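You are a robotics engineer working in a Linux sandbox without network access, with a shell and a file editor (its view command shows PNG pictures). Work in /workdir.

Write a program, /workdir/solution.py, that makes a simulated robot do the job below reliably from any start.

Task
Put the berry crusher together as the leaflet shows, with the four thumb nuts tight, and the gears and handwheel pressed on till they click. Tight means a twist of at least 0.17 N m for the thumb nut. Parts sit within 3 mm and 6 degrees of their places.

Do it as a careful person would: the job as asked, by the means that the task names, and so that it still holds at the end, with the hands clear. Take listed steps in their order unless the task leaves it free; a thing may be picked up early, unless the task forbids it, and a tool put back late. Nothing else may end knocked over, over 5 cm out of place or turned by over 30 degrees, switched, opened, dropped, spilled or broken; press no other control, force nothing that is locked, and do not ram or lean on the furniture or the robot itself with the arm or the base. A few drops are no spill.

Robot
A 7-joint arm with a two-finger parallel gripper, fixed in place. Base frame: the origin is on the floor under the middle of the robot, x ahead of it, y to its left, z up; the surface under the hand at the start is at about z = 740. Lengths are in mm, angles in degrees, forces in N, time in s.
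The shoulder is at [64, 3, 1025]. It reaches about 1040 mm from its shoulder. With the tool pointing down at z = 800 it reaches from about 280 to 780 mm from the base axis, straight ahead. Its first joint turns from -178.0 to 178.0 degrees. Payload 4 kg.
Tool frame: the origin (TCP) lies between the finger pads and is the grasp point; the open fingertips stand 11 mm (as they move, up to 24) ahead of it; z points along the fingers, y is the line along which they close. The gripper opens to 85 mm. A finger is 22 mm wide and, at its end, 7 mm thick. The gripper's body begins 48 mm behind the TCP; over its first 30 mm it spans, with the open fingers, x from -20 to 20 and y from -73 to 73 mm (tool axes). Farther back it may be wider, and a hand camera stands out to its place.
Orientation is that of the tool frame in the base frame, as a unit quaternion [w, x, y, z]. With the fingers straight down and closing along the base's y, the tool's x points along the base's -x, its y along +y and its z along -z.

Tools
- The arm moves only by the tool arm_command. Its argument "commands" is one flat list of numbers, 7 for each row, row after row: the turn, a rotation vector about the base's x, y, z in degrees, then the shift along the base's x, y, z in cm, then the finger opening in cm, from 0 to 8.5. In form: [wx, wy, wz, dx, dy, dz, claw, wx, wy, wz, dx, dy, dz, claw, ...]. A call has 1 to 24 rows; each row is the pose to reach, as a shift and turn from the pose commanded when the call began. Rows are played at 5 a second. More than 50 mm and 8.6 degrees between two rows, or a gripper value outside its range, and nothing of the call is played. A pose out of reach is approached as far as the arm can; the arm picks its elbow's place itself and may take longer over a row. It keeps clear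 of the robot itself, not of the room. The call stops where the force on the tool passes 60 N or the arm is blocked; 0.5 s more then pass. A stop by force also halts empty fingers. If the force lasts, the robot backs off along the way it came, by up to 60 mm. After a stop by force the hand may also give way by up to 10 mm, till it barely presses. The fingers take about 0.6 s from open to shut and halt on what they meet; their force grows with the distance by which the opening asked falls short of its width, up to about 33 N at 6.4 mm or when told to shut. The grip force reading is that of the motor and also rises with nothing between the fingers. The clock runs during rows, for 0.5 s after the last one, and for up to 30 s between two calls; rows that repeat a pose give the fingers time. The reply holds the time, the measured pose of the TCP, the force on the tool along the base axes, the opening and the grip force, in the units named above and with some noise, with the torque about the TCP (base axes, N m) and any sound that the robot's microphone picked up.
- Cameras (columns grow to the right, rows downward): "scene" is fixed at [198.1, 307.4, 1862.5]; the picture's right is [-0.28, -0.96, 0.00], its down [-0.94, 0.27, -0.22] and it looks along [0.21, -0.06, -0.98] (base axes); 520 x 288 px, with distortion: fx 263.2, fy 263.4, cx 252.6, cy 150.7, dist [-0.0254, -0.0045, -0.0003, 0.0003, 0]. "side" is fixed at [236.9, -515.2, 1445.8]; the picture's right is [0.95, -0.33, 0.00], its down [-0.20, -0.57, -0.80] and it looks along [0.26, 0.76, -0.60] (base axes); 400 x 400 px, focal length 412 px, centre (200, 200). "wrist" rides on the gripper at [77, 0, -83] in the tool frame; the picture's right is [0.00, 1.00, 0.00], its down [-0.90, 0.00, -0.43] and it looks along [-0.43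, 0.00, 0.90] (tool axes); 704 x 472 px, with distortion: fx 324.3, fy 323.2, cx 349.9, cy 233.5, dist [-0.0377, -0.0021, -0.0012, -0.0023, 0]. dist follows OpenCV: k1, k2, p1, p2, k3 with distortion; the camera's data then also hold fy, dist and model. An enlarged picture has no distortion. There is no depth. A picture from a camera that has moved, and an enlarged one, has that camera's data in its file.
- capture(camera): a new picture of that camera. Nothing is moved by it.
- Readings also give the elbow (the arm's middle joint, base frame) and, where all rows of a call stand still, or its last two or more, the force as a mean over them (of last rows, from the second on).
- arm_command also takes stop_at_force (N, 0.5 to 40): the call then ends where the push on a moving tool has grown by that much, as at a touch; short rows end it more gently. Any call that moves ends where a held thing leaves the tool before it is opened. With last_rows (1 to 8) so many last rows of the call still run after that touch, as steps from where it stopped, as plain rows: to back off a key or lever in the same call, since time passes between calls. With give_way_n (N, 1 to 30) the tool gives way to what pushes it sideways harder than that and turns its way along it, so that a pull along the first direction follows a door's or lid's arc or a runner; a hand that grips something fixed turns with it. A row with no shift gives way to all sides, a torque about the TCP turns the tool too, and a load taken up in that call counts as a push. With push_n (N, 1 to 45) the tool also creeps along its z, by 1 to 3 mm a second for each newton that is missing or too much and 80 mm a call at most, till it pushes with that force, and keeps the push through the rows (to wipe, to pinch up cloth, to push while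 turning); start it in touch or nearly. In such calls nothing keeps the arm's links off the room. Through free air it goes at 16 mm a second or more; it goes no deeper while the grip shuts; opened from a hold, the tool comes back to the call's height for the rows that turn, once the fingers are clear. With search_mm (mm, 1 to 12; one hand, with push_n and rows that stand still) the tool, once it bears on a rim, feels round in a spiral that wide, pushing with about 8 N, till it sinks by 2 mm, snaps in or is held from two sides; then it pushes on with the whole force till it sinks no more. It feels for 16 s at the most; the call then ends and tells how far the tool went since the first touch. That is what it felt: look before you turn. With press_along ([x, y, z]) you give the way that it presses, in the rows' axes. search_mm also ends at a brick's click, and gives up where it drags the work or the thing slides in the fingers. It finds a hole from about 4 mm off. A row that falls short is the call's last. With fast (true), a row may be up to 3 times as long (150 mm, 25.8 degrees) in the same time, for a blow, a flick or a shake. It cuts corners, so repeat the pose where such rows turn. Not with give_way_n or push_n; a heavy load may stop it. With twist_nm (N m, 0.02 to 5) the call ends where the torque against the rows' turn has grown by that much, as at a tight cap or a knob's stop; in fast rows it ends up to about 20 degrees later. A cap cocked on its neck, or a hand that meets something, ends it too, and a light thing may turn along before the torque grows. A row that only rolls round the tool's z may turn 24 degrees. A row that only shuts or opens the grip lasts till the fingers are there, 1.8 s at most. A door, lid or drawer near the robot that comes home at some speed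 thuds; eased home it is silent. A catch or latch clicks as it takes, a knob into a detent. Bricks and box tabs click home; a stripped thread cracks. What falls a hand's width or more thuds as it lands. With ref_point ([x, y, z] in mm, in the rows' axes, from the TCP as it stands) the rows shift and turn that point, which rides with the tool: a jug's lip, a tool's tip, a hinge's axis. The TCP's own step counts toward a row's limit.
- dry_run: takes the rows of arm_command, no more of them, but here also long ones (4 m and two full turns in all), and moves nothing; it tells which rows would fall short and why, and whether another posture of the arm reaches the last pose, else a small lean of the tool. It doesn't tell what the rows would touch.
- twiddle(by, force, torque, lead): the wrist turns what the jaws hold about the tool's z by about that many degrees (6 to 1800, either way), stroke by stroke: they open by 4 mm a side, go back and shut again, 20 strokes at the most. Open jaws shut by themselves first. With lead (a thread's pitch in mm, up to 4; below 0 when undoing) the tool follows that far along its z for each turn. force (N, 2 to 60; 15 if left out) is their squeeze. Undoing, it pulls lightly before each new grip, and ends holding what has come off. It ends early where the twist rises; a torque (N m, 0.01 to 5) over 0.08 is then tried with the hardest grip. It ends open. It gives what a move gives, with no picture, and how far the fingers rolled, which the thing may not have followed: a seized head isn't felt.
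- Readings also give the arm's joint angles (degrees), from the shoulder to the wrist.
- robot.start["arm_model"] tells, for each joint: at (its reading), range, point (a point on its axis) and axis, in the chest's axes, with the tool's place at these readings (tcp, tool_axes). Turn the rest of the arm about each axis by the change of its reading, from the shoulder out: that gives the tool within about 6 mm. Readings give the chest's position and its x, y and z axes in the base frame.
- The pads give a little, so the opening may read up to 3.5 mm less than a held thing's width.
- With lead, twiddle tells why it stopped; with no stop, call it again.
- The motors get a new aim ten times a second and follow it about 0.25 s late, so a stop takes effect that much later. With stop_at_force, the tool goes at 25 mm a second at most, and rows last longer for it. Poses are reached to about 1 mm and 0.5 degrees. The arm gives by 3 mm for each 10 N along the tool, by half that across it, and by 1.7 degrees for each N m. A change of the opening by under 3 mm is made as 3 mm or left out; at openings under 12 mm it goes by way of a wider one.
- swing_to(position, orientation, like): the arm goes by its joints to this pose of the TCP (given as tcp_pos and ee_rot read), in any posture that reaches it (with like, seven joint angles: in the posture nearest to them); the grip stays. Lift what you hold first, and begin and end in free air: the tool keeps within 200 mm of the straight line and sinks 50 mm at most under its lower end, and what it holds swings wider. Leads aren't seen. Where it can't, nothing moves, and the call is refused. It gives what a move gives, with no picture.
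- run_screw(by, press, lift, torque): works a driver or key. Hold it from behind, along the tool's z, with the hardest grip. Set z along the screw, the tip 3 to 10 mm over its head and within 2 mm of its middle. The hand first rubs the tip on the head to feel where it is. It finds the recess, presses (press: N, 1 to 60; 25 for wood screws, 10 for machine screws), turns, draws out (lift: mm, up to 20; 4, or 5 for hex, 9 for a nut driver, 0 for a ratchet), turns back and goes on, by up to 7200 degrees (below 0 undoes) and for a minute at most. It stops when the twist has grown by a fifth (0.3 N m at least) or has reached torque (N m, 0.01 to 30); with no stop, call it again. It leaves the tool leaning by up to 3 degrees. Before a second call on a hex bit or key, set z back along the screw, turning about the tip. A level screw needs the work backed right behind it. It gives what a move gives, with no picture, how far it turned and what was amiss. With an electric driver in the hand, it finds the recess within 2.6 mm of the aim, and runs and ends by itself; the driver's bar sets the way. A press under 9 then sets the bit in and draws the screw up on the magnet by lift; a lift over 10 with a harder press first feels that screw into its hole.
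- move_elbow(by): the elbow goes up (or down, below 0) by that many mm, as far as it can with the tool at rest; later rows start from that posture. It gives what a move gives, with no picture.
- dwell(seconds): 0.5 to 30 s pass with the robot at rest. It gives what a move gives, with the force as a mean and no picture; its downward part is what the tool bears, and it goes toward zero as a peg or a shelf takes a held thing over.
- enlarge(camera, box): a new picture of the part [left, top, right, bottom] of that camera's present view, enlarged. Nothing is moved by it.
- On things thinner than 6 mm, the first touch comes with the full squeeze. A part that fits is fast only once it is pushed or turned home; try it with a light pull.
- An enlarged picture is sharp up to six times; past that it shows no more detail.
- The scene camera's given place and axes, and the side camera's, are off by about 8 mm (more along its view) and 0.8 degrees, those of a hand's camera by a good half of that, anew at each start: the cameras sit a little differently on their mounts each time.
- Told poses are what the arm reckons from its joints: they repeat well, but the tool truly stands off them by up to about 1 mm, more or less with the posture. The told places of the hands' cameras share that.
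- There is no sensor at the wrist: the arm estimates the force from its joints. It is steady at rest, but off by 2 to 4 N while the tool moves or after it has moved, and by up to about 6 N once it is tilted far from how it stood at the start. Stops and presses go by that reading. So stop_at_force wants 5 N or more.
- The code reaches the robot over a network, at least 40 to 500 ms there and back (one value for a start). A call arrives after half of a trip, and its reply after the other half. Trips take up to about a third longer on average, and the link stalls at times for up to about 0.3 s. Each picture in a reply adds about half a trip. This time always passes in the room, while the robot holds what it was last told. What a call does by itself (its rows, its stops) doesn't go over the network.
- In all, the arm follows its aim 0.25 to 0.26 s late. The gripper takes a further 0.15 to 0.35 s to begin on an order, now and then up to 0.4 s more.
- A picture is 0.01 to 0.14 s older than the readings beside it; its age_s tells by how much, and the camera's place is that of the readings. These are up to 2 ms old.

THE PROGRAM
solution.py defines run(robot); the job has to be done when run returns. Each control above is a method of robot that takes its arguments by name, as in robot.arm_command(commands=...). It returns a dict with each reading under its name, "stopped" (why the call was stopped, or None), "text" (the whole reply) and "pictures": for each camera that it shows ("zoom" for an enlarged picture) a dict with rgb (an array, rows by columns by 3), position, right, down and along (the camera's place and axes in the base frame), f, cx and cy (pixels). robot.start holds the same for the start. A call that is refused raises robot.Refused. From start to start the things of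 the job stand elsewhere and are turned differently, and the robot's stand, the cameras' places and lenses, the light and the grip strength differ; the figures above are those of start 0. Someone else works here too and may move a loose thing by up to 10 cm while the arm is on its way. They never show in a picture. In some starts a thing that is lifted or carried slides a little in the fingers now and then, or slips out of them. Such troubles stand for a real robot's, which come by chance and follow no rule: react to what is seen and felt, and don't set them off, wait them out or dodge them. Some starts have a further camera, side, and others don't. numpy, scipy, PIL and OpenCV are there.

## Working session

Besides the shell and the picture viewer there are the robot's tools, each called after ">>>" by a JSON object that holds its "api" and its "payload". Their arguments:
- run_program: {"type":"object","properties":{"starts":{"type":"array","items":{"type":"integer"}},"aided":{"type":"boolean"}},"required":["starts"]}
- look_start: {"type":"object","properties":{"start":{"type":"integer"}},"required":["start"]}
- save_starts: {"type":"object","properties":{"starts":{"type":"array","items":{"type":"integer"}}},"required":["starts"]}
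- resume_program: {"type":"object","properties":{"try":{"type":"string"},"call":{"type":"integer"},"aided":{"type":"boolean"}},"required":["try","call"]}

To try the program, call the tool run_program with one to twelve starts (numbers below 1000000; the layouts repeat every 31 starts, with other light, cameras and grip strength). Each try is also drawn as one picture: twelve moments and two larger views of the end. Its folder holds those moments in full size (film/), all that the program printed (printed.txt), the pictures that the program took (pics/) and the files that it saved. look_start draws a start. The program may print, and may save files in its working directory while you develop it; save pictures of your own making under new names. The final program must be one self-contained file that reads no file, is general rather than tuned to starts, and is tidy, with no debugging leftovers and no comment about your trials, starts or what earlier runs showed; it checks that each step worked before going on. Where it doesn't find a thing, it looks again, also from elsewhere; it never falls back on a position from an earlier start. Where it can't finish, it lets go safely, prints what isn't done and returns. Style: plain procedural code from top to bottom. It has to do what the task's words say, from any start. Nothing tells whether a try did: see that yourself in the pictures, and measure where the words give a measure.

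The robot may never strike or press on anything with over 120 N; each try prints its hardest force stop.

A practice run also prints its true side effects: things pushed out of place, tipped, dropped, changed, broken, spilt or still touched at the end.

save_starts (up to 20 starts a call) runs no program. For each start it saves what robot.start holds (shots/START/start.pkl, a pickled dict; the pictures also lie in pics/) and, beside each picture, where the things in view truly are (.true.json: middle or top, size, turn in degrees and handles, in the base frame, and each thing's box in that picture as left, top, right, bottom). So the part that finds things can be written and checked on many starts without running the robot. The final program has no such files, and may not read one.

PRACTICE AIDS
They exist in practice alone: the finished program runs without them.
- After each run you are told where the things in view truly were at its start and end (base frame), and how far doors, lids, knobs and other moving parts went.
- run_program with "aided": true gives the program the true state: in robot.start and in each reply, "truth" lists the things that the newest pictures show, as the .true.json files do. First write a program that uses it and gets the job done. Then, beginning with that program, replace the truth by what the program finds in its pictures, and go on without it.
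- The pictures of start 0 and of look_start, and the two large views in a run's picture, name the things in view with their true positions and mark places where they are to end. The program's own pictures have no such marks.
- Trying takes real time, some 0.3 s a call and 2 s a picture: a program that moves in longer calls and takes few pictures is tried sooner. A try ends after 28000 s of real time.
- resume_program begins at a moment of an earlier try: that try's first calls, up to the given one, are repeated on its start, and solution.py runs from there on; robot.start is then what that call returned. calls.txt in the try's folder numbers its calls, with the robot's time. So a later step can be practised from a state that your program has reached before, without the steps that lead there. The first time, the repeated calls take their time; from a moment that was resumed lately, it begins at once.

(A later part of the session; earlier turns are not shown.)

```bash
cd /workdir && cat src/70_*.py src/75_*.py
```

```text
# ---------------------------------------------------------------- choosing grasps

def grasp(point, bearing, tilt, floor, width, cost=0.0, tipping=0.0, past=None):
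    """A tool pose in a part's own axes, with the pads on a point and their lowest corner on the level floor.

    The fingers close square to the bearing and tilt about that line; past sets how far that corner lies beyond the point.
    They come in the pose pick and hold in the pose G, which differ where their closing tips the part.
    """
    sin, cos = np.sin(np.radians(tilt)), np.cos(np.radians(tilt))
    drop = point[2] - floor
    tip = np.array([0, 0, (drop - 11 * abs(sin)) / cos])
    if past is not None:
        tip = np.array([np.sign(tilt) * (past * cos + drop * abs(sin) - 11), 0, drop * cos - past * abs(sin)])
    G, pick = (pose(point) @ turn(Z, bearing) @ turn(X, lean) @ turn(Y, tilt) @ turn(X, 180) @ pose(tip - fingertip(width) * Z)
               for lean in (0, tipping))
    return SimpleNamespace(G=G, pick=pick, width=width, tilt=tilt, side=-Z, cost=cost + abs(tilt) / 25 + abs(tipping) / 6)


def wall_grasps(half_x, half_y, top):
    """Grasps on the four thin walls of an open box."""
    grasps = []
    for side, across, along in ((0, half_y, half_x), (180, half_y, half_x), (90, half_x, half_y), (270, half_x, half_y)):
        for offset, flip, tipping in product((0, -0.3, 0.3, -0.6, 0.6), (1, -1), (0, 8, 16, 24)):
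            point = apply(turn(Z, side), (offset * along, across, top - 6))
            grasps += [grasp(point, side + 90 - 90 * flip, tilt, top - 19, 3, 8 * abs(offset), -flip * tipping)
                       for tilt in (0, -8, 8, -16, 16, -25, 25, -35, 35)]
    return grasps


def grasps_for(name):
    tilts = (0, -8, 8, -16, 16, -24, 24, -32, 32, -40, 40)
    if name == 'pan':
        return wall_grasps(51.4, 68.4, 40)
    if name == 'hopper':
        return wall_grasps(71.7, 64.7, 88)
    if name == 'bearing':
        return [grasp((0, 0, 15), b, t, floor, width, floor / 4 - 1)
                for b, width in ((90, 20.8), (270, 20.8), (0, 36), (180, 36)) for t in tilts for floor in (4, 7.5)]
    if name == 'bar':
        return [grasp((0, y, 10), b, t, floor, 19.6, floor / 4 - 0.75 + abs(y) / 7)
                for b in (90, 270) for t in tilts for floor in (3, 7) for y in (0, -12, 12, -30, 30, -48, 48)]
    if name == 'guard':
        return [grasp((0, 0, 35), b, t, 25, 5.8, abs(t) / 10 + abs(tipping), tipping=tipping)
                for b in (0, 180) for t in tilts for tipping in (0, -5, 5, -10, 10)]
    if name == 'nut':
        return [grasp((0, 0, 13), b, t, floor, 25.1, floor / 4 - 1) for b in range(0, 360, 15) for t in tilts[:9] for floor in (4, 7)]
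    if 'roller' in name:
        return [grasp((6, 0, 0), b, t, -10, 39, abs(t) / 12) for b in (0, 180) for t in tilts]
    floor, width = (7.5, 23.4) if name == 'wheel' else (12.8, 24)
    grasps = [grasp((0, 0, 18), b, t, floor, width, past=100 / abs(t) - 0.4 if t else None)
              for b in range(0, 360, 15) for t in (0, -22, 22, -30, 30, -38, 38, -46, 46)]
    points = S.kinds[name].model.points
    handle = points[points[:, 2] > 25]
    return [g for g in grasps if gap(hand_model(width + 16), apply(inverse(g.G), handle)) > 8]


def pinch_grasps(thing):
    """Grasps for a part on any of its sides. Each names the side on which it can set the part down."""
    kind, side = thing.kind, lying_side(thing.kind, thing.T)
    M, grasps = rest_pose(kind, side), []
    for (axis, width, point), half in product(pinches_across(kind, side), (90, -90)):
        bearing, point = heading(M[:3, :3] @ axis) + half, apply(M, point)
        cost = norm(point[:2]) / 20
        ways = [(-Z, grasp(point, bearing, tilt, max(point[2] - 8, 1.5) + more, width, cost + more / 4, tipping))
                for tilt, tipping, more in product((0, -20, 20, -40, 40), (0, -8, 8, -16, 16), (0, 3, 6))]
        for tilt in (-45, 45, -35, 35, -55, 55):
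            down, (cos, sin, _) = -np.sign(tilt) * direction(bearing), direction(abs(tilt))
            depth = ((apply(M, kind.model.corners) - point) @ down).max()
            ways.append((down, grasp(point, bearing, tilt, max(point[2] - 11 * sin - 4, 1.5), width,
                                     cost + abs(abs(tilt) - 45) / 10 - abs(tilt) / 25, past=max(22 * cos - depth + 1.5, 11 * cos - 4))))
        for down, g in ways:
            g.G, g.pick, g.side = inverse(M) @ g.G, inverse(M) @ g.pick, (down @ M[:3, :3]).round(6)
            if gap(hand_model(width + 6), apply(inverse(g.G), kind.model.points)) > 1:
                grasps.append(g)
    return grasps


def hand_model(opening):
    key = round(opening)
    if key not in S.hands:
        S.hands[key] = make_model(hand_solids(key), step=4)
    return S.hands[key]


def gap(model, points):
    """About the least distance from the points to a model, if under 30 mm; below zero inside it."""
    points = points[((points > model.low - 30) & (points < model.high + 30)).all(1)]
    return min([30.0] + [(points @ n.T - d).max(1).min() for n, d in model.walls if len(points)])


def clearance(model, T, but=None):
    """How far a model in this pose stays from the known things."""
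    least = 30.0
    for thing in S.things:
        if thing is not but and thing is not S.held:
            M, other = inverse(thing.T) @ T, thing.kind.model
            corners = apply(M, box(*np.column_stack([model.low, model.high]).ravel()).reshape(-1, 3))
            if (corners.min(0) < other.high + 30).all() and (corners.max(0) > other.low - 30).all():
                least = min(least, gap(other, apply(M, model.points)), gap(model, apply(inverse(M), other.points)))
    return least


def bench_room(T, opening):
    """The room that the hand's body has to spare over the bench; none if the fingertips would touch."""
    corners = hand_model(opening).corners
    heights = apply(T, corners)[:, 2] - S.bench
    return heights[corners[:, 2] < -20].min() - 8 if heights.min() > 1 else 0.0


def crowding(T, opening, but=None):
    """The price of the hand's nearness to things in a pose; infinite where it would touch."""
    room = bench_room(T, opening)
    if room > 1:
        room = min(room, clearance(hand_model(opening), T, but))
    return 3 * max(0, 1 - room / 6) ** 2 if room > 1 else np.inf


def pick_options(things, grasps):
    """Ways to take one of these things, each with its opening and its price, the cheapest first."""
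    queue = []
    for thing, g in product(things, grasps):
        T = thing.T @ g.pick
        cost = g.cost + max(strain(T), strain(T @ shift(z=-70)), strain(raised(T, 50)))
        cost += 4 * sum(norm((T - other)[:3, 3]) < 15 and norm(rotation_vector(T @ inverse(other))) < 12 for other in S.shunned)
        if cost < np.inf and angle_between(T[:3, 2], -Z) < 61:
            queue.append((cost, len(queue), SimpleNamespace(**vars(g), thing=thing, opening=None)))
    heapq.heapify(queue)
    while queue:
        cost, order, option = heapq.heappop(queue)
        if option.opening:
            yield cost, option
            continue
        T = option.thing.T @ option.pick
        middle = middle_of(option.thing.kind, option.thing.T)[None]
        cost += 1.5 * hidden(cover_for(T, option.thing), middle, (T @ S.mount)[:3, 3])[0]
        for rank, extra in enumerate((20, 13, 9) if option.width < 10 else (16, 10, 6)):
            opening = option.width + extra
            price = crowding(T, opening, option.thing) + 0.4 * rank
            if price < np.inf and all(crowding(T @ shift(z=-back), opening, option.thing) < np.inf for back in (20, 45, 70)):
                heapq.heappush(queue, (cost + price, order + rank / 3, SimpleNamespace(**{**vars(option), 'opening': opening})))
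                if price < 0.4 * rank + 0.4:
                    break


def best_plan(options, places_for, back=50 * Z):
    """The cheapest pair of a pick and a place to let go; places_for(option) lists part poses with their prices."""
    best, least = None, 25.0
    for cost, option in options:
        if cost > least - 1.5:
            break
        places = [(price + max(strain(place @ option.G), strain(pose(back) @ place @ option.G)), place)
                  for place, price in places_for(option)]
        for price, place in sorted(places, key=lambda entry: entry[0]):
            if cost + price < least:
                T = place @ option.G
                total = cost + price + crowding(T, release_opening(option), option.thing)
                if total < least and max(crowding(pose(back) @ T, option.width, option.thing), strain(T @ shift(z=-45))) < np.inf:
                    best, least = (option, place), total
    return best


def free_spots(thing):
    """A few points on the bench, well within reach and far from other things; the best first."""
    others = [footprint(other.kind, other.T) for other in S.things if other is not thing]
    enough, ranked, spots = 60 + abs(thing.kind.model.corners[:, :2]).max(), [], []
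    for x, y in product(range(-450, 451, 20), repeat=2):
        spot = apply(S.frame, (x, y, 0))[:2]
        radius, inward = norm(spot - S.shoulder[:2]), cv2.pointPolygonTest(S.used_bench, spot.tolist(), True)
        if 380 < radius < 640 and inward > 15:
            room = min(enough, inward + 50, *(-cv2.pointPolygonTest(other, spot.tolist(), True) for other in others))
            ranked.append((abs(radius - 520) / 8 + norm(spot - thing.T[:2, 3]) / 10 - room, spot))
    for _, spot in sorted(ranked, key=lambda entry: entry[0]):
        if len(spots) < 6 and all(norm(spot - other) > 70 for other in spots):
            spots.append(spot)
    return spots


def free_places(thing, spot, side):
    """The poses on this side and over this spot in which a thing would stand clear of all others, with their prices."""
    places = []
    for yaw in range(0, 360, 30):
        T = flat_pose(*spot, S.bench, yaw) @ rest_pose(thing.kind, side)
        room = clearance(thing.kind.model, T, thing)
        if room > 10 and all(cv2.pointPolygonTest(S.used_bench, p, True) > -15 for p in footprint(thing.kind, T)[:, 0].tolist()):
            places.append((T, (30 - room) / 10))
    return places


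def turning_options(thing, turns):
    """The cheapest ways to take a part so that so many quarter turns are left once it is set down."""
    kind = thing.kind
    grasps = [g for g in grasps_for(kind.name) + pinch_grasps(thing) if turns_left(kind, g.side) == turns
              and bench_room(raised(rest_pose(kind, g.side), S.bench) @ g.G, release_opening(g)) > 1]
    return list(islice(pick_options([thing], grasps), 40))


def plan_aside(thing, plan_onward):
    """A pick and a free place for a part, from where it can be turned further upright or plan_onward finds a way."""
    def leads_on(place):
        now, thing.T = thing.T, place
        found = turns and turning_options(thing, turns - 1) or plan_onward([thing])
        thing.T = now
        return found

    for turns in range(turns_left(thing.kind, lying_side(thing.kind, thing.T)) + 1):
        options = turning_options(thing, turns)
        for spot in free_spots(thing) if options else ():
            places = {side: free_places(thing, spot, np.array(side)) for side in {tuple(option.side) for _, option in options}}
            while plan := best_plan(options, lambda option: places[tuple(option.side)]):
                if leads_on(plan[1]):
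                    return plan
                places = {side: [entry for entry in entries if entry[0] is not plan[1]] for side, entries in places.items()}


def release_opening(option):
    return max(option.width + 5, 13)


def headroom(T):
    """How far the hand in this pose, and its load, stay from the bench and from the known things."""
    bodies = [(hand_model(S.width), T), (S.held.kind.model, T @ S.held.grip)] if S.held else [(hand_model(85), T)]
    return min(min(clearance(model, P), apply(P, model.corners)[:, 2].min() - S.bench - 5) for model, P in bodies)


def route(T, floor=0.0):
    """The lowest way to a pose, up, round and down, that stays clear of things. A load is kept low all along."""
    best, most = None, -np.inf
    for level in np.arange(max(S.bench + floor, min(S.aim[2, 3], T[2, 3])), S.bench + floor + 440, 40):
        start = lifted(S.aim, level)
        poses = [start] + arc(start, lifted(T, level))
        room = min(map(headroom, poses))
        if room > most:
            best, most = poses, room
        if room > 18:
            break
    if S.held:
        sinks = [next(down for down in range(0, 600, 12) if headroom(raised(P, -down - 12)) < 20 or strain(raised(P, -down - 12)) == np.inf)
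                 for P in best]
        best = [raised(P, -down) for P, down in zip(best, ndimage.minimum_filter1d(sinks, 3))]
    return best + [T]


def travel(T, floor=0.0, opening=None):
    """Go to a pose by a clear way; the fingers take a new opening once the hand has risen."""
    poses = route(T, floor)
    if opening is not None and opening != S.opening:
        go(poses[0])
        S.opening = opening
    go(*poses)


# ---------------------------------------------------------------- taking and carrying

FIRM_GRIP = (0.4, 0.3, 0.4, 0.4, 0.5, 0.4)


def refit(thing, views, span):
    """Fit a thing at rest to new views, within span mm of where it was; false if the last view misses it there."""
    model, cover = thing.kind.model, cover_for(thing.T, thing)
    if len(visible_edges(views[-1], model, thing.T, cover).index) < 20:
        return True
    motions = rest_motions(thing.kind, thing.T)
    spin = min(period_of(thing.kind, thing.T) / 2, 80 * span / abs(model.points).max(), 2 * span)
    T = coarse_fit(views[-1:], model, raised(thing.T, thing.level - thing.T[2, 3]), motions, (span, span, spin)[:len(motions)], cover)[0]
    motions = np.vstack([twists(T, (T[2, :3],)), rest_motions(thing.kind, T)])
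    slack = (0.3, 9, 9, 9)[:len(motions)]
    T, met = fine_fit(views[-1:], model, T, motions, cover, slack=slack)
    if met > PRESENT and len(views) > 1:
        T = fine_fit(views, model, raised(T, thing.level - T[2, 3]), motions, cover, (0.7, 0.5, 0.35), slack)[0]
    log('  refit', T[:3, 3] - thing.T[:3, 3], wrap(heading(T[:3, 0]) - heading(thing.T[:3, 0])), 'z', T[2, 3] - thing.level, 'met', met)
    show(views[-1], [(model, T)], cover)
    if met > PRESENT:
        thing.T = T
    return met > PRESENT


def pad_pose(tool):
    return tool @ shift(z=fingertip(S.width) - 8)


def holding():
    return S.held is not None and S.width > max(S.held.width - 5, 1.2) and S.opening == 0


def other_grips(view, model, cover, touched):
    """Fits of the held part as it lay before, slid down, or pushed round by a touch; each with the lead that it needs."""
    pads, before = pad_pose(view.tool), view.tool @ S.held.anchors[-1]
    motions = twists(pads, (X, Y, Z), (X, Y, Z))
    for anchor in S.held.anchors[:-1][:3]:
        yield *fine_fit([view], model, view.tool @ anchor, motions, cover, slack=FIRM_GRIP), 0.03
    down = unit(-pads[2, :3] * (1, 0, 1))
    fallen = coarse_fit([view], model, pose(pads[:3, :3] @ down * 6) @ before, twists(pads, (down,)), (6,), cover)[0]
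    yield *fine_fit([view], model, fallen, motions, cover, slack=(1, 0.3, 1, 0.4, 1.5, 0.4)), 0.05
    for spin in (0, -12, 12, -25, 25) if touched else ():
        pushed = displaced(before, motions[4:5], [spin])
        for spans in ((8, 10, 7), (1.5, 2, 2)):
            pushed = coarse_fit([view], model, pushed, motions[[0, 2, 4]], spans, cover)[0]
        yield *fine_fit([view], model, pushed, motions, cover, slack=(2, 0.3, 2, 0.4, 3, 0.4)), 0.12


def watch_grip(view, touched=False):
    """Measure how the held part lies in the fingers. Only edges that showed before can tell that it has moved."""
    thing, pads = S.held, pad_pose(view.tool)
    if not holding():
        raise Trouble(f'the {thing.kind.name} is not in the fingers')
    model, before = thing.kind.model, view.tool @ thing.anchors[-1]
    cover, motions = cover_for(before), twists(pads, (X, Y, Z), (X, Y, Z))
    T, met = fine_fit([view], model, before, motions, cover, slack=FIRM_GRIP)
    if thing.shown:
        known = SimpleNamespace(**{**vars(model), 'weights': model.weights * np.mean(thing.shown, 0) ** 2})
        kept, met = fine_fit([view], known, before, motions, cover, (0.5, 0.35), FIRM_GRIP)
        rivals = [(rival_met - lead, rival_met, rival) for rival, rival_met, lead in other_grips(view, known, cover, touched or met < 0.5)
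                  if rival_met - lead > met and advantage(view, known, rival, kept, cover) > 0.3]
        if rivals:
            log('    moved', met, [r[1] for r in rivals])
            _, met, T = max(rivals, key=lambda entry: entry[0])
            thing.anchors.append(inverse(view.tool) @ T)
    D = inverse(pads) @ T @ inverse(before) @ pads; log('  grip', D[:3, 3].round(1), rotation_vector(D).round(1), met)
    show(view, [(model, T)], cover)
    edges = matched_edges(view, model, T, 0.35, cover)
    if edges and len(edges.index) >= 20:
        if met < 0.3:
            raise Trouble(f'the {thing.kind.name} is not in the fingers as it should be')
        thing.shown.append(np.mean(thing.shown, 0) if thing.shown else np.zeros(len(model.points)))
        thing.shown[-1][edges.index] = edges.met
    thing.T, thing.grip = T, inverse(view.tool) @ T


def frame_seen(view):
    """The frame's pose as this view shows it, free of what the arm's posture adds."""
    cover = [plane for thing in S.things[1:] if thing.seated or thing is S.held
             for plane in placed_planes(thing.kind.model.walls, thing.T)]
    motions = twists(raised(S.frame, 90), (X, Y, Z), (Z,))
    F, met = fine_fit([view], S.kinds['frame'].model, S.frame, motions, cover, slack=(1, 1, 1, 0.2))
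    log('  frame', (inverse(S.frame) @ F)[:3, 3], heading(F[:3, 0]) - heading(S.frame[:3, 0]), met)
    show(view, [(S.kinds['frame'].model, F)], cover)
    return F if met > 0.3 else S.frame


def take(option, lift=40 * Z):
    """Go to a loose thing, look at it on the way down, grip it and lift it."""
    thing, planned = option.thing, option.thing.T
    views = []

    def target():
        turns = period_of(thing.kind, planned) > 90
        return (thing.T if turns else pose(thing.T[:3, 3], planned[:3, :3])) @ option.pick

    def check(span):
        views.append(look())
        if not refit(thing, views, span):
            forget(thing)
            raise Trouble(f'the {thing.kind.name} is not where it was')

    travel(target() @ shift(z=-70), opening=option.opening)
    check(8)
    go(target() @ shift(z=-32))
    check(2)
    if advance(target(), step=6)['stopped']:
        S.shunned.append(target())
        forget(thing)
        raise Trouble(f'the fingers met something on their way to the {thing.kind.name}')
    check(2)
    set_opening(0)
    log('  closed', S.width, 'off', (inverse(S.tool) @ target())[:3, 3])
    drift = inverse(pad_pose(S.tool)) @ pad_pose(target())
    squared = shift(drift[0, 3], 0, drift[2, 3]) @ turn(Y, rotation_vector(drift)[1])
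    thing.grip = pad_pose(np.eye(4)) @ squared @ inverse(pad_pose(target() @ inverse(option.pick) @ option.G)) @ thing.T
    thing.anchors, thing.shown, thing.width, thing.side, S.held = [thing.grip], [], option.width, option.side, thing
    watch_grip(look())
    go(pose(lift) @ S.aim, step=15)


def advance(aim, force=8, step=3):
    """Go on to a pose till something is touched."""
    return play(line(S.aim, aim, step) + [aim], stop_at_force=force)


def let_go(opening, back=45):
    thing = S.held
    thing.T = S.tool @ thing.grip
    set_opening(opening)
    S.held = None
    go(S.aim @ shift(z=-back), step=15)
    return thing


def set_down(place):
    """Put the held part on the bench."""
    travel(raised(place, 25) @ inverse(S.held.grip))
    watch_grip(look())
    go(raised(place, 10) @ inverse(S.held.grip))
    advance(raised(place, -1.5) @ inverse(S.held.grip))
    thing = let_go(S.held.width + 14)
    thing.T, thing.level = place, place[2, 3]
    if not refit(thing, [look()], 6):
        forget(thing)


def put_away():
    """Set the held part down at a free place."""
    thing = S.held
    thing.T = S.tool @ thing.grip
    places = [(place, price + rank) for rank, spot in enumerate(free_spots(thing)) for place, price in free_places(thing, spot, thing.side)]
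    tools = [raised(place, 8) @ inverse(thing.grip) for place, _ in places]
    prices = [price + strain(T) + strain(T @ shift(z=-45)) + crowding(T, thing.width + 14) for T, (_, price) in zip(tools, places)]
    if min(prices, default=np.inf) == np.inf:
        raise Trouble(f'there is no room to put the {thing.kind.name} down')
    set_down(places[int(np.argmin(prices))][0])
```

```bash
cd /workdir && cat src/80_*.py src/90_*.py; cat dev/build.sh; cat dev/t3.py dev/t5.py
```

```text
# ---------------------------------------------------------------- fitting a part

NUDGES = ((0, 0), (0, 0), (1, 0), (-1, 0), (0, 1), (0, -1), (1.3, 1), (-1.3, -1), (1.3, -1), (-1.3, 1))


def make_steps():
    """The leaflet's steps. A part enters along its seat's z and first meets the others at the distance entry.

    It may be let go up to the distance drop before its seat, and has to be lined up within the tolerance.
    """
    def step(name, seat, entry, tolerance, spins=(0, 180), axis=Z, drop=0):
        return SimpleNamespace(name=name, seat=seat, entry=entry, tolerance=tolerance, drop=drop, axis=axis,
                               spins=[turn(axis, spin) for spin in spins], fastens=spins is round_about)

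    def on_shaft(x, y):
        return shift(x, y, ROLLER_Z) @ turn(Y, 90)

    sides, round_about = list(product((-1, 1), repeat=2)), range(0, 360, 15)
    return [step('pan', shift(z=5), 92, 1.0),
            *[step('bearing', shift(a * WALL_X, -b * ROLLER_Y, 70), 27, 0.45) for a, b in sides],
            step('blue roller', shift(0, ROLLER_Y, ROLLER_Z), 26, 0.6, range(-50, 51, 10), X),
            step('red roller', shift(0, -ROLLER_Y, ROLLER_Z), 26, 0.6, range(-60, 61, 5), X),
            *[step('guard', shift(0, y, 56), 41, 0.5, drop=28) for y in (47.8, -47.8)],
            *[step('bar', shift(x, 0, WALL_TOP), 35, 0.6, drop=12) for x in (-WALL_X, WALL_X)],
            *[step('nut', shift(a * WALL_X, -b * STUD_Y, 119), 13, 0.6, round_about) for a, b in sides],
            step('blue gear', on_shaft(81, ROLLER_Y), 21, 0.5, round_about),
            step('red gear', on_shaft(81, -ROLLER_Y), 41, 0.5, round_about),
            step('wheel', on_shaft(102, -ROLLER_Y), 20, 0.5, round_about),
            step('hopper', shift(z=113), 26, 0.8)]


def outward(step):
    return S.frame[:3, :3] @ step.seat[:3, 2]


def seat_places(step, option):
    """The poses in which the hand may leave a part at its seat, with their prices."""
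    if step.name == 'nut' and option.tilt:
        return []
    places = [(raised(S.frame @ step.seat, up) @ spin, up / 4) for spin in step.spins for up in range(0, step.drop + 1, 2)]
    return [(place, price + (1 + place[2, 0]) * (step.name == 'wheel')) for place, price in places]


def off_seat(step, T):
    """How far (mm) and how askew (degrees) a part in this pose is from its seat."""
    offset = inverse(S.frame @ step.seat) @ T
    askew = angle_between(offset[:3, :3] @ step.axis, step.axis)
    if len(step.spins) == 2:
        askew = min(norm(rotation_vector(spin @ offset)) for spin in step.spins)
    return norm(offset[:3, 3]), askew


def way_out(step, T):
    """The move that gets a part in this pose clear: back along its way in, or else up."""
    offset = apply(inverse(S.frame @ step.seat), T[:3, 3])
    if norm(offset[:2]) < 12 and offset[2] < step.entry + 10:
        return outward(step) * (step.entry + 22 - offset[2])
    return 40 * Z


def fetch(step):
    """Take a part for a step; gives the pose at its seat, in the frame's axes.

    A part that lies badly is only set down in a better way, and None is given.
    """
    def plan_onward(things):
        return best_plan(pick_options(things, grasps), lambda option: seat_places(step, option), outward(step) * (step.entry + 32))

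    grasps, things = grasps_for(step.name), loose(step.name)
    things = [thing for thing in things if thing.stray] or things
    plan = plan_onward(things)
    aside = None if plan else next(filter(None, (plan_aside(thing, plan_onward) for thing in things)), None)
    if not plan and not aside:
        forget(things[0])
        raise Trouble(f'the {step.name} cannot be reached')
    option, place = plan or aside
    log('PLAN' if plan else 'ASIDE', step.name, option.tilt, option.opening, option.cost, option.side, (inverse(S.frame) @ place @ option.G)[:3, 2:].T)
    take(option, way_out(step, option.thing.T))
    if plan:
        return pose(step.seat[:3, 3], S.frame[:3, :3].T @ place[:3, :3])
    set_down(place)


def line_up(step, place, nudge):
    """Bring the held part to just before the entry; gives its goal, and the offset that the arm's aim needs."""
    def sight():
        view = look()
        watch_grip(view)
        return frame_seen(view) @ pose(step.seat[:3, :2] @ nudge) @ place

    out = outward(step)
    go(pose(out * (step.entry + 15)) @ sight() @ inverse(S.held.grip))
    goal = sight()
    for _ in range(3):
        offset = creep(pose(out * (step.entry + 3)) @ goal @ inverse(S.held.grip), -out, 10, step.tolerance)
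        goal = sight()
        error = np.cross(S.held.T[:3, 3] - goal[:3, 3], out)
        log('  lined', inverse(S.frame)[:3, :3] @ (S.held.T[:3, 3] - goal[:3, 3]), rotation_vector(inverse(goal) @ S.held.T))
        if norm(error) < step.tolerance + 0.35:
            break
    return goal, offset


def insert(step, place):
    """Bring the held part into its seat; where it catches, draw it back and try a little aside."""
    out, hand = outward(step), hand_model(release_opening(S.held))
    slack = {'nut': 9, 'blue gear': 6, 'red gear': 6, 'wheel': 6}.get(step.name, 3)
    travel(pose(out * (step.entry + 32)) @ S.frame @ place @ inverse(S.held.grip))
    for attempt, nudge in enumerate(NUDGES):
        mesh = turn(Z, 7 * (attempt % 3) * (step.name == 'red gear'))
        goal, offset = line_up(step, place @ mesh, nudge)
        goals = (pose(out * up) @ goal for up in range(step.drop + 6))
        goal = next((G for G in goals if clearance(hand, G @ inverse(S.held.grip)) > 1), None)
        if goal is None:
            go(pose(out * 15) @ S.aim)
            raise Trouble(f'the {step.name} lies badly in the fingers')
        advance(pose(offset - out) @ goal @ inverse(S.held.grip))
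        watch_grip(look(), touched=True)
        short, askew = (S.held.T[:3, 3] - goal[:3, 3]) @ out, angle_between(S.held.T[:3, 2], goal[:3, 2])
        log('  LOWERED' if short < slack and askew < 3.5 else '  CAUGHT', inverse(S.frame)[:3, :3] @ (S.held.T[:3, 3] - goal[:3, 3]), askew, 'up', (goal[:3, 3] - (S.frame @ place)[:3, 3]) @ out)
        if short < slack and askew < 3.5:
            return
        height = (S.tool @ S.held.anchors[0] - S.frame @ place)[:3, 3] @ out
        go(pose(out * (step.entry + 22 - height)) @ S.aim, step=6)
    raise Trouble(f'the {step.name} does not go in')


def press_home(step):
    """Push a gear or the wheel along its shaft, harder each time, till it snaps on."""
    start = S.tool
    for depth, force in ((14, 20), (22, 30), (30, 40)):
        if S.fastened:
            break
        advance(pose(-outward(step) * depth) @ start, force, 2)
        log('  pressed', S.frame[:3, :3].T @ S.force, S.fastened)
        go(pose(outward(step) * ((S.tool - start)[:3, 3] @ outward(step))) @ start, step=6)
    if not S.fastened:
        raise Trouble(f'the {step.name} does not click')


def screw_down():
    """Turn a nut that sits on its stud until it stays tight."""
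    level = S.tool[2, 3]
    for torque in (0.3,) * 7 + (0.22,) * 3:
        reply = take_readings(S.robot.twiddle(by=1800, force=15, torque=torque, lead=1.0))
        S.aim, S.opening = S.tool, S.width
        S.fastened = 'twist' in (reply['stopped'] or '') and reply['fingers rolled'] < 25
        if S.fastened or S.tool[2, 3] < level - 11:
            break
    if not S.fastened:
        raise Trouble('the nut does not get tight')


def sits_well(step, T):
    distance, askew = off_seat(step, T)
    return distance < 2.9 and askew < 4.5 and (S.fastened or not step.fastens)


def check_seat(step, thing, place):
    """Measure a part that was let go; where it doesn't seem to be on its seat, it has to be found anew."""
    view = look()
    seat = frame_seen(view) @ place
    model, cover = thing.kind.model, cover_for(thing.T, thing)
    motions = twists(pose(seat[:3, 3], S.frame[:3, :3]), (X, Y, Z), (X, Y, Z))
    T = coarse_fit([view], model, seat, motions[:3], (2.5, 2.5, 2.5), cover)[0]
    T, met = fine_fit([view], model, T, motions, cover, slack=(2, 2, 1.5, 1.5, 1.5, 1.5))
    show(view, [(model, T)], cover)
    log('  SEAT', thing.kind.name, (inverse(seat) @ T)[:3, 3], rotation_vector(inverse(seat) @ T), met)
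    thing.T = S.frame @ place
    if met < PRESENT or not sits_well(step, thing.T @ inverse(seat) @ T):
        forget(thing)
        raise Trouble(f'the {thing.kind.name} is not on its seat')
    thing.seated = True


def try_step(step):
    """Bring a part to its seat, or at least into a better position."""
    find_all(S.kinds[step.name])
    if missing(S.kinds[step.name]):
        raise Hopeless(f'a {step.name} was not found')
    for thing in loose(step.name):
        if sits_well(step, thing.T):
            thing.seated = True
            return 'done'
    S.fastened = False
    place = fetch(step)
    if place is None:
        return 'more'
    insert(step, place)
    if step.name == 'nut':
        screw_down()
    elif step.fastens:
        press_home(step)
    check_seat(step, let_go(release_opening(S.held), 45 if step.seat[2, 2] > 0.5 else 65), place)
    return 'done'


def recover(step):
    """After a mishap: put a held part away or note its loss, and get the hand into the open."""
    take_readings(S.robot.dwell(seconds=2))
    S.aim = S.tool
    if S.held:
        S.held.T = S.tool @ S.held.grip
    if holding():
        play(line(S.aim, pose(way_out(step, S.held.T)) @ S.aim, 6))
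        put_away()
        return
    if S.held:
        forget(S.held)
        S.held = None
    if headroom(S.tool) < 20:
        play(line(S.aim, S.aim @ shift(z=-50), 15))


def persist(action, step=None):
    """Do an action, anew after each mishap and for as long as it tells that more is to do."""
    reason = None
    for _ in range(14 if step else 3):
        try:
            if reason:
                recover(step)
                reason = None
            if action() != 'more':
                return
        except (Trouble, S.robot.Refused) as trouble:
            log('TROUBLE', trouble, S.width, apply(inverse(S.frame), S.tool[:3, 3]) if hasattr(S, 'frame') else '')
            reason = trouble
    raise Hopeless(reason or f'the {step.name} cannot be brought upright')


def fit_part(step):
    S.fastened, S.shunned = False, []
    persist(lambda: try_step(step), step)


# ---------------------------------------------------------------- the job

def leave(step):
    """Let go of whatever is still held, as low as can be, and take the hand clear."""
    try:
        if S.held:
            recover(step)
    except (Trouble, S.robot.Refused):
        S.aim = S.tool
        if holding():
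            advance(raised(S.aim, S.bench - S.aim[2, 3]), step=5)
            set_opening(S.held.width + 14)
    play(line(S.aim, lifted(S.aim, S.bench + 330)))


def run(robot):
    begin(robot)
    steps = make_steps()
    try:
        persist(calibrate)
        persist(survey)
        while steps:
            fit_part(steps[0])
            steps.pop(0)
        print('The berry crusher is put together.')
    except Hopeless as reason:
        print(f'Stopped: {reason}. Not fitted:', ', '.join(step.name for step in steps))
    leave(steps[0] if steps else None)
#!/bin/bash
# build.sh main.py : dev build with the debug layer ; build.sh final
cd /workdir
if [ "$1" = final ]; then cat src/*.py > solution.py; else cat src/[0-8]*.py dev/debug.py "$@" > solution.py; fi
python3 -m py_compile solution.py
def do_steps(first=0,last=19):
    steps=make_steps()
    try:
        for k in range(first,last):
            fit_part(steps[k]); checkpoint(f's{k+1}')
        print('all done')
    except Hopeless as t: log('END',t); print('END',k,t)
    import resource; log('rss',resource.getrusage(resource.RUSAGE_SELF).ru_maxrss//1024)
    play(line(S.aim, lifted(S.aim, S.bench + 330)))
def run(robot):
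    if '_STATE' in globals():
        restore(robot); do_steps(sum(t.seated for t in S.things)-1)
    else:
        begin(robot); persist(calibrate); persist(survey); checkpoint('s0'); do_steps()
# injected drops
def drop_test(step, rng, fit, natural):
    kind = S.kinds[step.name]; state = {}
    def first():
        find_all(kind)
        place = fetch(step)
        if place is None: return 'more'
        state['place'] = place
    persist(first, step)
    thing = S.held
    T = pose(outward(step) * (step.entry + 32)) @ S.frame @ state['place'] @ inverse(thing.grip)
    if natural:
        poses = [S.aim]
        for P in route(T): poses += line(poses[-1], P)
        n = int(rng.integers(max(2, len(poses) // 4), len(poses) - 1))
        rows = [[*rotation_vector(P[:3, :3] @ S.aim[:3, :3].T), *(P[:3, 3] - S.aim[:3, 3]) / 10, 0.0] for P in poses[1:n + 1]]
        play(poses[1:max(2, n - 3)]); S.opening = thing.width + 14; play(poses[max(2, n - 3):n + 2])
    else:
        for _ in range(300):
            spot = free_spots(thing)[int(rng.integers(3))]
            P = pose((*spot, S.bench + rng.uniform(45, 130)), rotation(unit(np.r_[rng.normal(size=2), 0]) * rng.uniform(35, 60)) @ rotation(Z * rng.uniform(0, 360))) @ inverse(thing.grip)
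            if strain(P) < 1 and headroom(P) > 12: break
        travel(P); set_opening(thing.width + 20)
    log('## DROP', step.name, 'natural' if natural else 'tilted', apply(inverse(S.frame), (S.tool @ thing.grip)[:3, 3]))
    recover(step)
    if fit:
        fit_part(step)
    else:
        persist(first, step); put_away()
    log('## OK', step.name)
def run(robot):
    begin(robot); persist(calibrate); persist(survey); checkpoint('s0')
    rng = np.random.default_rng(int(abs(S.frame[0, 3]) * 3) + 1); steps = make_steps()
    for k, fit in ((1, True), (7, True), (9, True), (11, False), (int(rng.choice([15, 16])), False), (int(rng.choice([0, 5, 6, 17, 18])), False)):
        try:
            S.shunned = []; S.fastened = False
            drop_test(steps[k], rng, fit, k in (0, 5, 6, 17, 18) or rng.random() < 0.35)
        except (Hopeless, Trouble) as t:
            log('## FAILED', steps[k].name, t); print('failed', steps[k].name, t)
            if S.held: set_opening(60); S.held = None
            S.kinds[steps[k].name].number -= missing(S.kinds[steps[k].name])
        checkpoint(f'd{k}')
    import resource; log('rss',resource.getrusage(resource.RUSAGE_SELF).ru_maxrss//1024)
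```

```bash
cd /workdir && cat dev/eng.py dev/debug.py dev/story.py dev/p3.py dev/resume.sh; ls runs | tail -30; du -sh runs; df -h /workdir | tail -1
```

```text
import glob,pickle,sys,json,time
for _f in sorted(glob.glob('/workdir/src/[0-8]*.py')): exec(compile(open(_f).read(),_f,'exec'))
np.set_printoptions(precision=2,suppress=True,linewidth=170)
CAL0=np.array([-0.45,0.03,-0.22,1.75,-0.08,-3.0])
def calT(c): return pose(c[3:],rotation(c[:3]))
def loadv(n,cal=None,run='005_start0'):
    p=pickle.load(open(f'/workdir/runs/{run}/{n}.pkl','rb')); v=make_view(p); v.name=n
    v.T=v.told@calT(CAL0 if cal is None else cal); v.tool=pose(p['tcp'],p['R'])
    v.cover=placed_planes([planes_of(s) for s in mirrored([box(-13,13,41,75,-70,13)],1)],v.tool)
    return v
def draw(view,items,s=1,cover=(),crop=False,gamma=0.75):
    im=(255*(view.rgb[:,:,::-1]/255.)**gamma).astype(np.uint8)
    im=cv2.resize(im,None,fx=s,fy=s,interpolation=cv2.INTER_CUBIC); allp=[]
    for m,T in items:
        e=visible_edges(view,m,T,cover)
        for p,a in zip(e.pixels,e.along):
            p=(p+0.5)*s-0.5; allp.append(p)
            cv2.line(im,tuple(np.rint((p-a*1.5)*16).astype(int).tolist()),tuple(np.rint((p+a*1.5)*16).astype(int).tolist()),(255,0,255),1,cv2.LINE_AA,4)
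    if crop and allp:
        a=np.maximum(np.min(allp,0)-20,0).astype(int); b=(np.max(allp,0)+20).astype(int); im=im[a[1]:b[1],a[0]:b[0]]
    return np.ascontiguousarray(im)
def stack(rows,name='/tmp/a.png'):
    def pad(i,h,w): return cv2.copyMakeBorder(i,0,h-i.shape[0],0,w-i.shape[1],0)
    R=[np.hstack([pad(i,max(j.shape[0] for j in r),i.shape[1]+4) for i in r]) for r in rows]
    cv2.imwrite(name,np.vstack([pad(i,i.shape[0]+4,max(j.shape[1] for j in R)) for i in R]))
def fitbox(im,w,h):
    s=min(w/im.shape[1],h/im.shape[0]); return cv2.resize(im,None,fx=s,fy=s,interpolation=cv2.INTER_AREA if s<1 else cv2.INTER_CUBIC)
def grid_of(ims,cols,w=420,h=300,name='/tmp/a.png'):
    ims=[fitbox(i,w,h) for i in ims]; stack([ims[i:i+cols] for i in range(0,len(ims),cols)],name)
def param_fit(build,P,free,views,T,step=2.0137,spreads=(1.5,1,1,.7,.5,.4,.3,.3),cal=False,perview=0.3,dofs=((X,Y),(Z,)),verbose=True):
    """fit shape parameters + pose (+ mount, + small per-view shifts)"""
    P=dict(P); base={id(v):v.T.copy() for v in views}; off=np.zeros((len(views),6)); c=np.zeros(6)
    for sp in spreads:
        m=make_model(*build(**P),step=step); D=[]
        for k in free:
            m2=make_model(*build(**{**P,k:P[k]+1e-4}),step=step)
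            if len(m2.points)!=len(m.points): m2=make_model(*build(**{**P,k:P[k]-1e-4}),step=step); D.append((m.points-m2.points)/1e-4)
            else: D.append((m2.points-m.points)/1e-4)
        mo=twists(T,*dofs); n0=len(free); n1=n0+len(mo); n2=n1+6; N=n2+6*len(views); H=np.zeros((N,N)); g=np.zeros(N); mets=[]
        for i,v in enumerate(views):
            e=visible_edges(v,m,T)
            if len(e.index)<3: continue
            wd=np.maximum(sp*e.scale,0.9); o,w=nearest_edges(edge_profiles(v,e,int(2.5*wd.max())+2),wd)
            mets.append(((w>0)&(abs(o)<1.3*wd)).mean())
            w=np.sqrt(w)/(1+(o/wd)**2)/np.maximum(0.25*e.scale,0.7)
            J=np.zeros((len(o),N))
            for k in range(n0): J[:,k]=((project(v,e.points+0.05*D[k][e.index]@T[:3,:3].T)-e.pixels)*e.normals).sum(1)/0.05
            J[:,n0:n1]=edge_rates(v,e,mo); cm=twists(v.T,(X,Y,Z),(X,Y,Z))[[3,4,5,0,1,2]]; Jc=-edge_rates(v,e,cm)
            if cal: J[:,n1:n2]=Jc
            J[:,n2+6*i:n2+6*i+6]=Jc
            J*=w[:,None]; H+=J.T@J; g+=J.T@(o*w)
        pri=np.tile(1/(perview*np.array([.15,.15,.15,1,1,1]))**2,len(views))*4
        H[np.diag_indices(N)]+=np.r_[np.full(n2,0.05),pri]; g[n2:]-=pri*off.ravel()
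        d=np.linalg.solve(H,g)
        for k,n in enumerate(free): P[n]+=float(np.clip(d[k],-sp*1.5,sp*1.5))
        T=displaced(T,mo,d[n0:n1]); c+=d[n1:n2]; off+=d[n2:].reshape(-1,6)
        for i,v in enumerate(views): v.T=base[id(v)]@calT(c)@calT(off[i])
    if verbose:
        print({k:round(P[k],2) for k in free}); print('pose',T[:3,3],round(heading(T[:3,0]),2),'met',np.array(mets),'cal',c,'off sd',off.std(0))
    return P,T,make_model(*build(**P),step=step),off
def rv(run,n):
    f=glob.glob((f'/workdir/runs/{run}v{n:03d}.pkl' if run.endswith('/') else f'/workdir/runs/{run}*/v{n:03d}.pkl'))[0]; d=pickle.load(open(f,'rb')); A=d['told']
    v=make_view(dict(rgb=cv2.imdecode(d['png'],1),position=A[:3,3],right=A[:3,0],down=A[:3,1],along=A[:3,2],f=d['focal'][0],fy=d['focal'][1],cx=d['centre'][0]+.5,cy=d['centre'][1]+.5,dist=d['dist']))
    v.T=d['T']; v.tool=d['tool']; v.width=d['width']; v.n=n
    v.cover=placed_planes([(a,b+1.2) for a,b in map(planes_of,finger_solids(d['width']))],v.tool)
    return v
def offline(start=0):
    d=pickle.load(open(f'/workdir/shots/{start}/start.pkl','rb')); begin(SimpleNamespace(start=d)); return d
def log(*a): print(*a)
def show(*a): pass
def world(run,n):
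    f=glob.glob(f'/workdir/runs/{run}*/v{n:03d}.pkl')[0]; d=pickle.load(open(f,'rb'))
    S.things=[SimpleNamespace(kind=S.kinds[a],T=T,seated=s,grip=g,stray=False,level=T[2,3]) for a,T,s,g in d['things']]; S.tint=d['tint']; S.width=d['width']; S.tool=d['tool']
    S.held=next((t for t in S.things if t.grip is not None),None); S.frame=S.things[0].T; S.bench=S.frame[2,3]
    return rv(run,n)
def load_ck(run,label):
    d=pickle.load(open(glob.glob(f'/workdir/runs/{run}*/ck_{label}.pkl')[0],'rb')); d.pop('N'); kinds=S.kinds
    vars(S).update(d); S.things=[SimpleNamespace(**{'stray':False,**t,'kind':kinds[t['kind']]}) for t in d['things']]; S.held=None
def rss():
    import resource; return resource.getrusage(resource.RUSAGE_SELF).ru_maxrss//1024
def fc(T): M=inverse(S.frame)@T; return np.r_[M[:3,3],heading(M[:3,0])].round(1)

# ---- debugging layer (practice only)
import pickle, base64, time as _time
_LOG = open('log.txt', 'w')
def log(*a):
    print(*[np.round(x, 2).tolist() if isinstance(x, np.ndarray) else round(float(x), 2) if isinstance(x, (float, np.floating)) else x for x in a], file=_LOG, flush=True)
_N = [0, 0, 0]
def keep_view(v):
    _N[0] += 1; v.n = _N[0]
    d = {k: getattr(v, k) for k in ('told', 'T', 'focal', 'centre', 'dist', 'tool')}
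    d['width'] = S.width; d['png'] = cv2.imencode('.png', v.rgb)[1]
    d['things'] = [(t.kind.name, t.T, t.seated, t.grip if t is S.held else None) for t in S.things]; d['tint'] = S.tint
    pickle.dump(d, open(f'v{v.n:03d}.pkl', 'wb'))
    return v
_wrist_view = wrist_view
def wrist_view(p):
    v = keep_view(_wrist_view(p)); log('   view', v.n, 'call', _N[1]); return v
def show(view, items, cover=()):
    im = getattr(view, 'drawn', None)
    if im is None:
        im = cv2.resize((255 * (view.rgb[:, :, ::-1] / 255.) ** 0.75).astype(np.uint8), None, fx=2, fy=2, interpolation=cv2.INTER_CUBIC)
    for m, T in items:
        e = visible_edges(view, m, T, cover)
        for p, a in zip((e.pixels + 0.5) * 2 - 0.5, e.along):
            cv2.line(im, tuple(np.rint((p - a * 1.5) * 16).astype(int).tolist()), tuple(np.rint((p + a * 1.5) * 16).astype(int).tolist()), (255, 0, 255), 1, cv2.LINE_AA, 4)
    view.drawn = im
    cv2.imwrite(f's{view.n:03d}.jpg', im, [cv2.IMWRITE_JPEG_QUALITY, 88])
class _Robot:
    def __init__(self, r): self.r, self.start, self.Refused = r, r.start, r.Refused
    def __getattr__(self, name):
        def call(**k):
            _N[1] += 1
            out = getattr(self.r, name)(**k)
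            _N[2] = out.get('time', _N[2])
            extra = [l for l in out['text'].split('\n') if l and not l.startswith(_PLAIN)]
            if name not in ('capture', 'enlarge') and (extra or out.get('stopped')): log('   >>', _N[1], name, ' / '.join(extra)[:420])
            return out
        return call
_PLAIN = ('time:', 'tcp_pos', 'ee_rot', 'contact_force', 'moment', 'width', 'grasp_force', 'joint angles', 'elbow', 'chest', 'mean force', 'joints allow', 'stops so far')
_begin = begin
def begin(robot): _begin(_Robot(robot))
def checkpoint(label):
    d = {k: v for k, v in vars(S).items() if k not in ('robot', 'kinds', 'hands', 'things', 'held', 'channels')}
    d['things'] = [{**vars(t), 'kind': t.kind.name, 'is_held': t is S.held} for t in S.things]; d['N'] = list(_N)
    pickle.dump(d, open(f'ck_{label}.pkl', 'wb')); log('== checkpoint', label, 'call', _N[1], 't', _N[2], 'j', S.joints.round())
def restore(robot):
    d = pickle.loads(base64.b64decode(_STATE)); _N[:] = d.pop('N')
    vars(S).update(last_seen=None, shunned=[], fastened=False); vars(S).update(d); S.robot = _Robot(robot); S.kinds = make_kinds(); S.hands = {}; S.channels = []
    S.things = [SimpleNamespace(**{'stray': False, **t, 'kind': S.kinds[t['kind']]}) for t in d['things']]
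    S.held = next((t for t in S.things if t.is_held), None)
import sys,re
for run in sys.argv[1:]:
    print('=====',run); v=0; out=[]
    for l in open(f'/workdir/runs/{run}/log.txt'):
        l=l.strip()
        if l.startswith('view'): v=int(l.split()[1]); continue
        if not re.search(r'^##|TROUBLE|^END|ASIDE|^PLAN|CAUGHT|FOUND|left the tool|blocked|crack',l) or l.startswith('>>') and 'left the tool' in l: continue
        l=re.sub(r'; the commanded pose[^)]*','',l); l=re.sub(r'(\d{2,})\.\d+',r'\1',l); l=re.sub(r'-?0\.0\b','0',l); l=re.sub(r'\.0\b','',l).replace(', ',',')
        if l.startswith(('PLAN','ASIDE')): l=' '.join(l.split()[:-1]); l=l.replace(' [0,0,-1]','')
        l=l.replace('TROUBLE the ','T! ').replace('hand did not get through','blocked')
        out.append((v,l))
    seen={}; line=''
    for v,l in out:
        if l.startswith('## DROP') : seen={}
        key=re.sub(r'[-\d.,\[\] ]+','',l); seen[key]=seen.get(key,0)+1
        if seen[key]>3: continue
        line+=f' v{v} {l[:125]} |'
        if l.startswith(('## OK','## FAILED')): print(line); line=''
    print(line)
# offline: plan the way from toppled poses to the seat
exec(open('dev/eng.py').read())
offline(0); run=sys.argv[1]; rng=np.random.default_rng(int(sys.argv[2]))
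steps=make_steps(); first={'bearing':1,'guard':7,'bar':9,'nut':11,'blue gear':15,'red gear':16}
for name in sys.argv[3:] or first:
    k=first[name]; step=steps[k]
    for side in ((Y,Z) if is_round(S.kinds[name]) else (Y,X,Z)[:2 if name=='guard' else 3]):
        load_ck(run,f's{k}'); thing=loose(name)[0]; kind=thing.kind
        for _ in range(200):
            p=apply(S.frame,(rng.uniform(-300,300),rng.uniform(-200,100),0)); T=flat_pose(*p,rng.uniform(0,360))@rest_pose(kind,side)
            if 380<norm(p[:2]-S.shoulder[:2])<680 and clearance(kind.model,T,thing)>5: break
        thing.T=T; grasps=grasps_for(name); t=time.time(); out=[]
        def plan_onward(things): return best_plan(pick_options(things, grasps), lambda option: seat_places(step, option), outward(step) * (step.entry + 32))
        for n in range(5):
            plan=plan_onward([thing])
            if plan: out.append(f'direct tilt {plan[0].tilt} lean {angle_between((thing.T@plan[0].pick)[:3,2],-Z):.0f}'); break
            a=plan_aside(thing,plan_onward)
            if not a: out.append('NONE'); break
            o,place=a; out.append(f'[t{o.tilt} w{o.width} c{o.cost:.1f} side{o.side.round(1)} lean {angle_between((thing.T@o.pick)[:3,2],-Z):.0f}>{angle_between((place@o.G)[:3,2],-Z):.0f} {fc(place)[:2]}]'); thing.T=place
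        print(name,side,fc(T)[:2],round(clearance(kind.model,T,thing)),round(time.time()-t),'s',*out,flush=True)
#!/bin/bash
# resume.sh run label main.py
cd /workdir
python3 - "$@" <<'PY'
import sys,pickle,base64,glob
f=glob.glob(f'runs/{sys.argv[1]}*/ck_{sys.argv[2]}.pkl')[0]; b=open(f,'rb').read()
open('/tmp/state.py','w').write(f"_STATE={base64.b64encode(b)!r}\n"); print('try',f.split('/')[1],'call',pickle.loads(b)['N'][1])
PY
dev/build.sh /tmp/state.py $3
015_start2
016_start2
017_start2
018_start0
018_start1
018_start3
018_start5
018_start7
018_start9
019_start32
019_start33
019_start34
019_start35
019_start36
019_start37
019_start38
019_start39
019_start40
019_start41
019_start42
019_start43
020_start43
021_start1
021_start2
021_start3
021_start4
021_start5
021_start6
021_start7
021_start8
5.4G	runs
/dev/vda        252G  6.8G   75G   9% /
```

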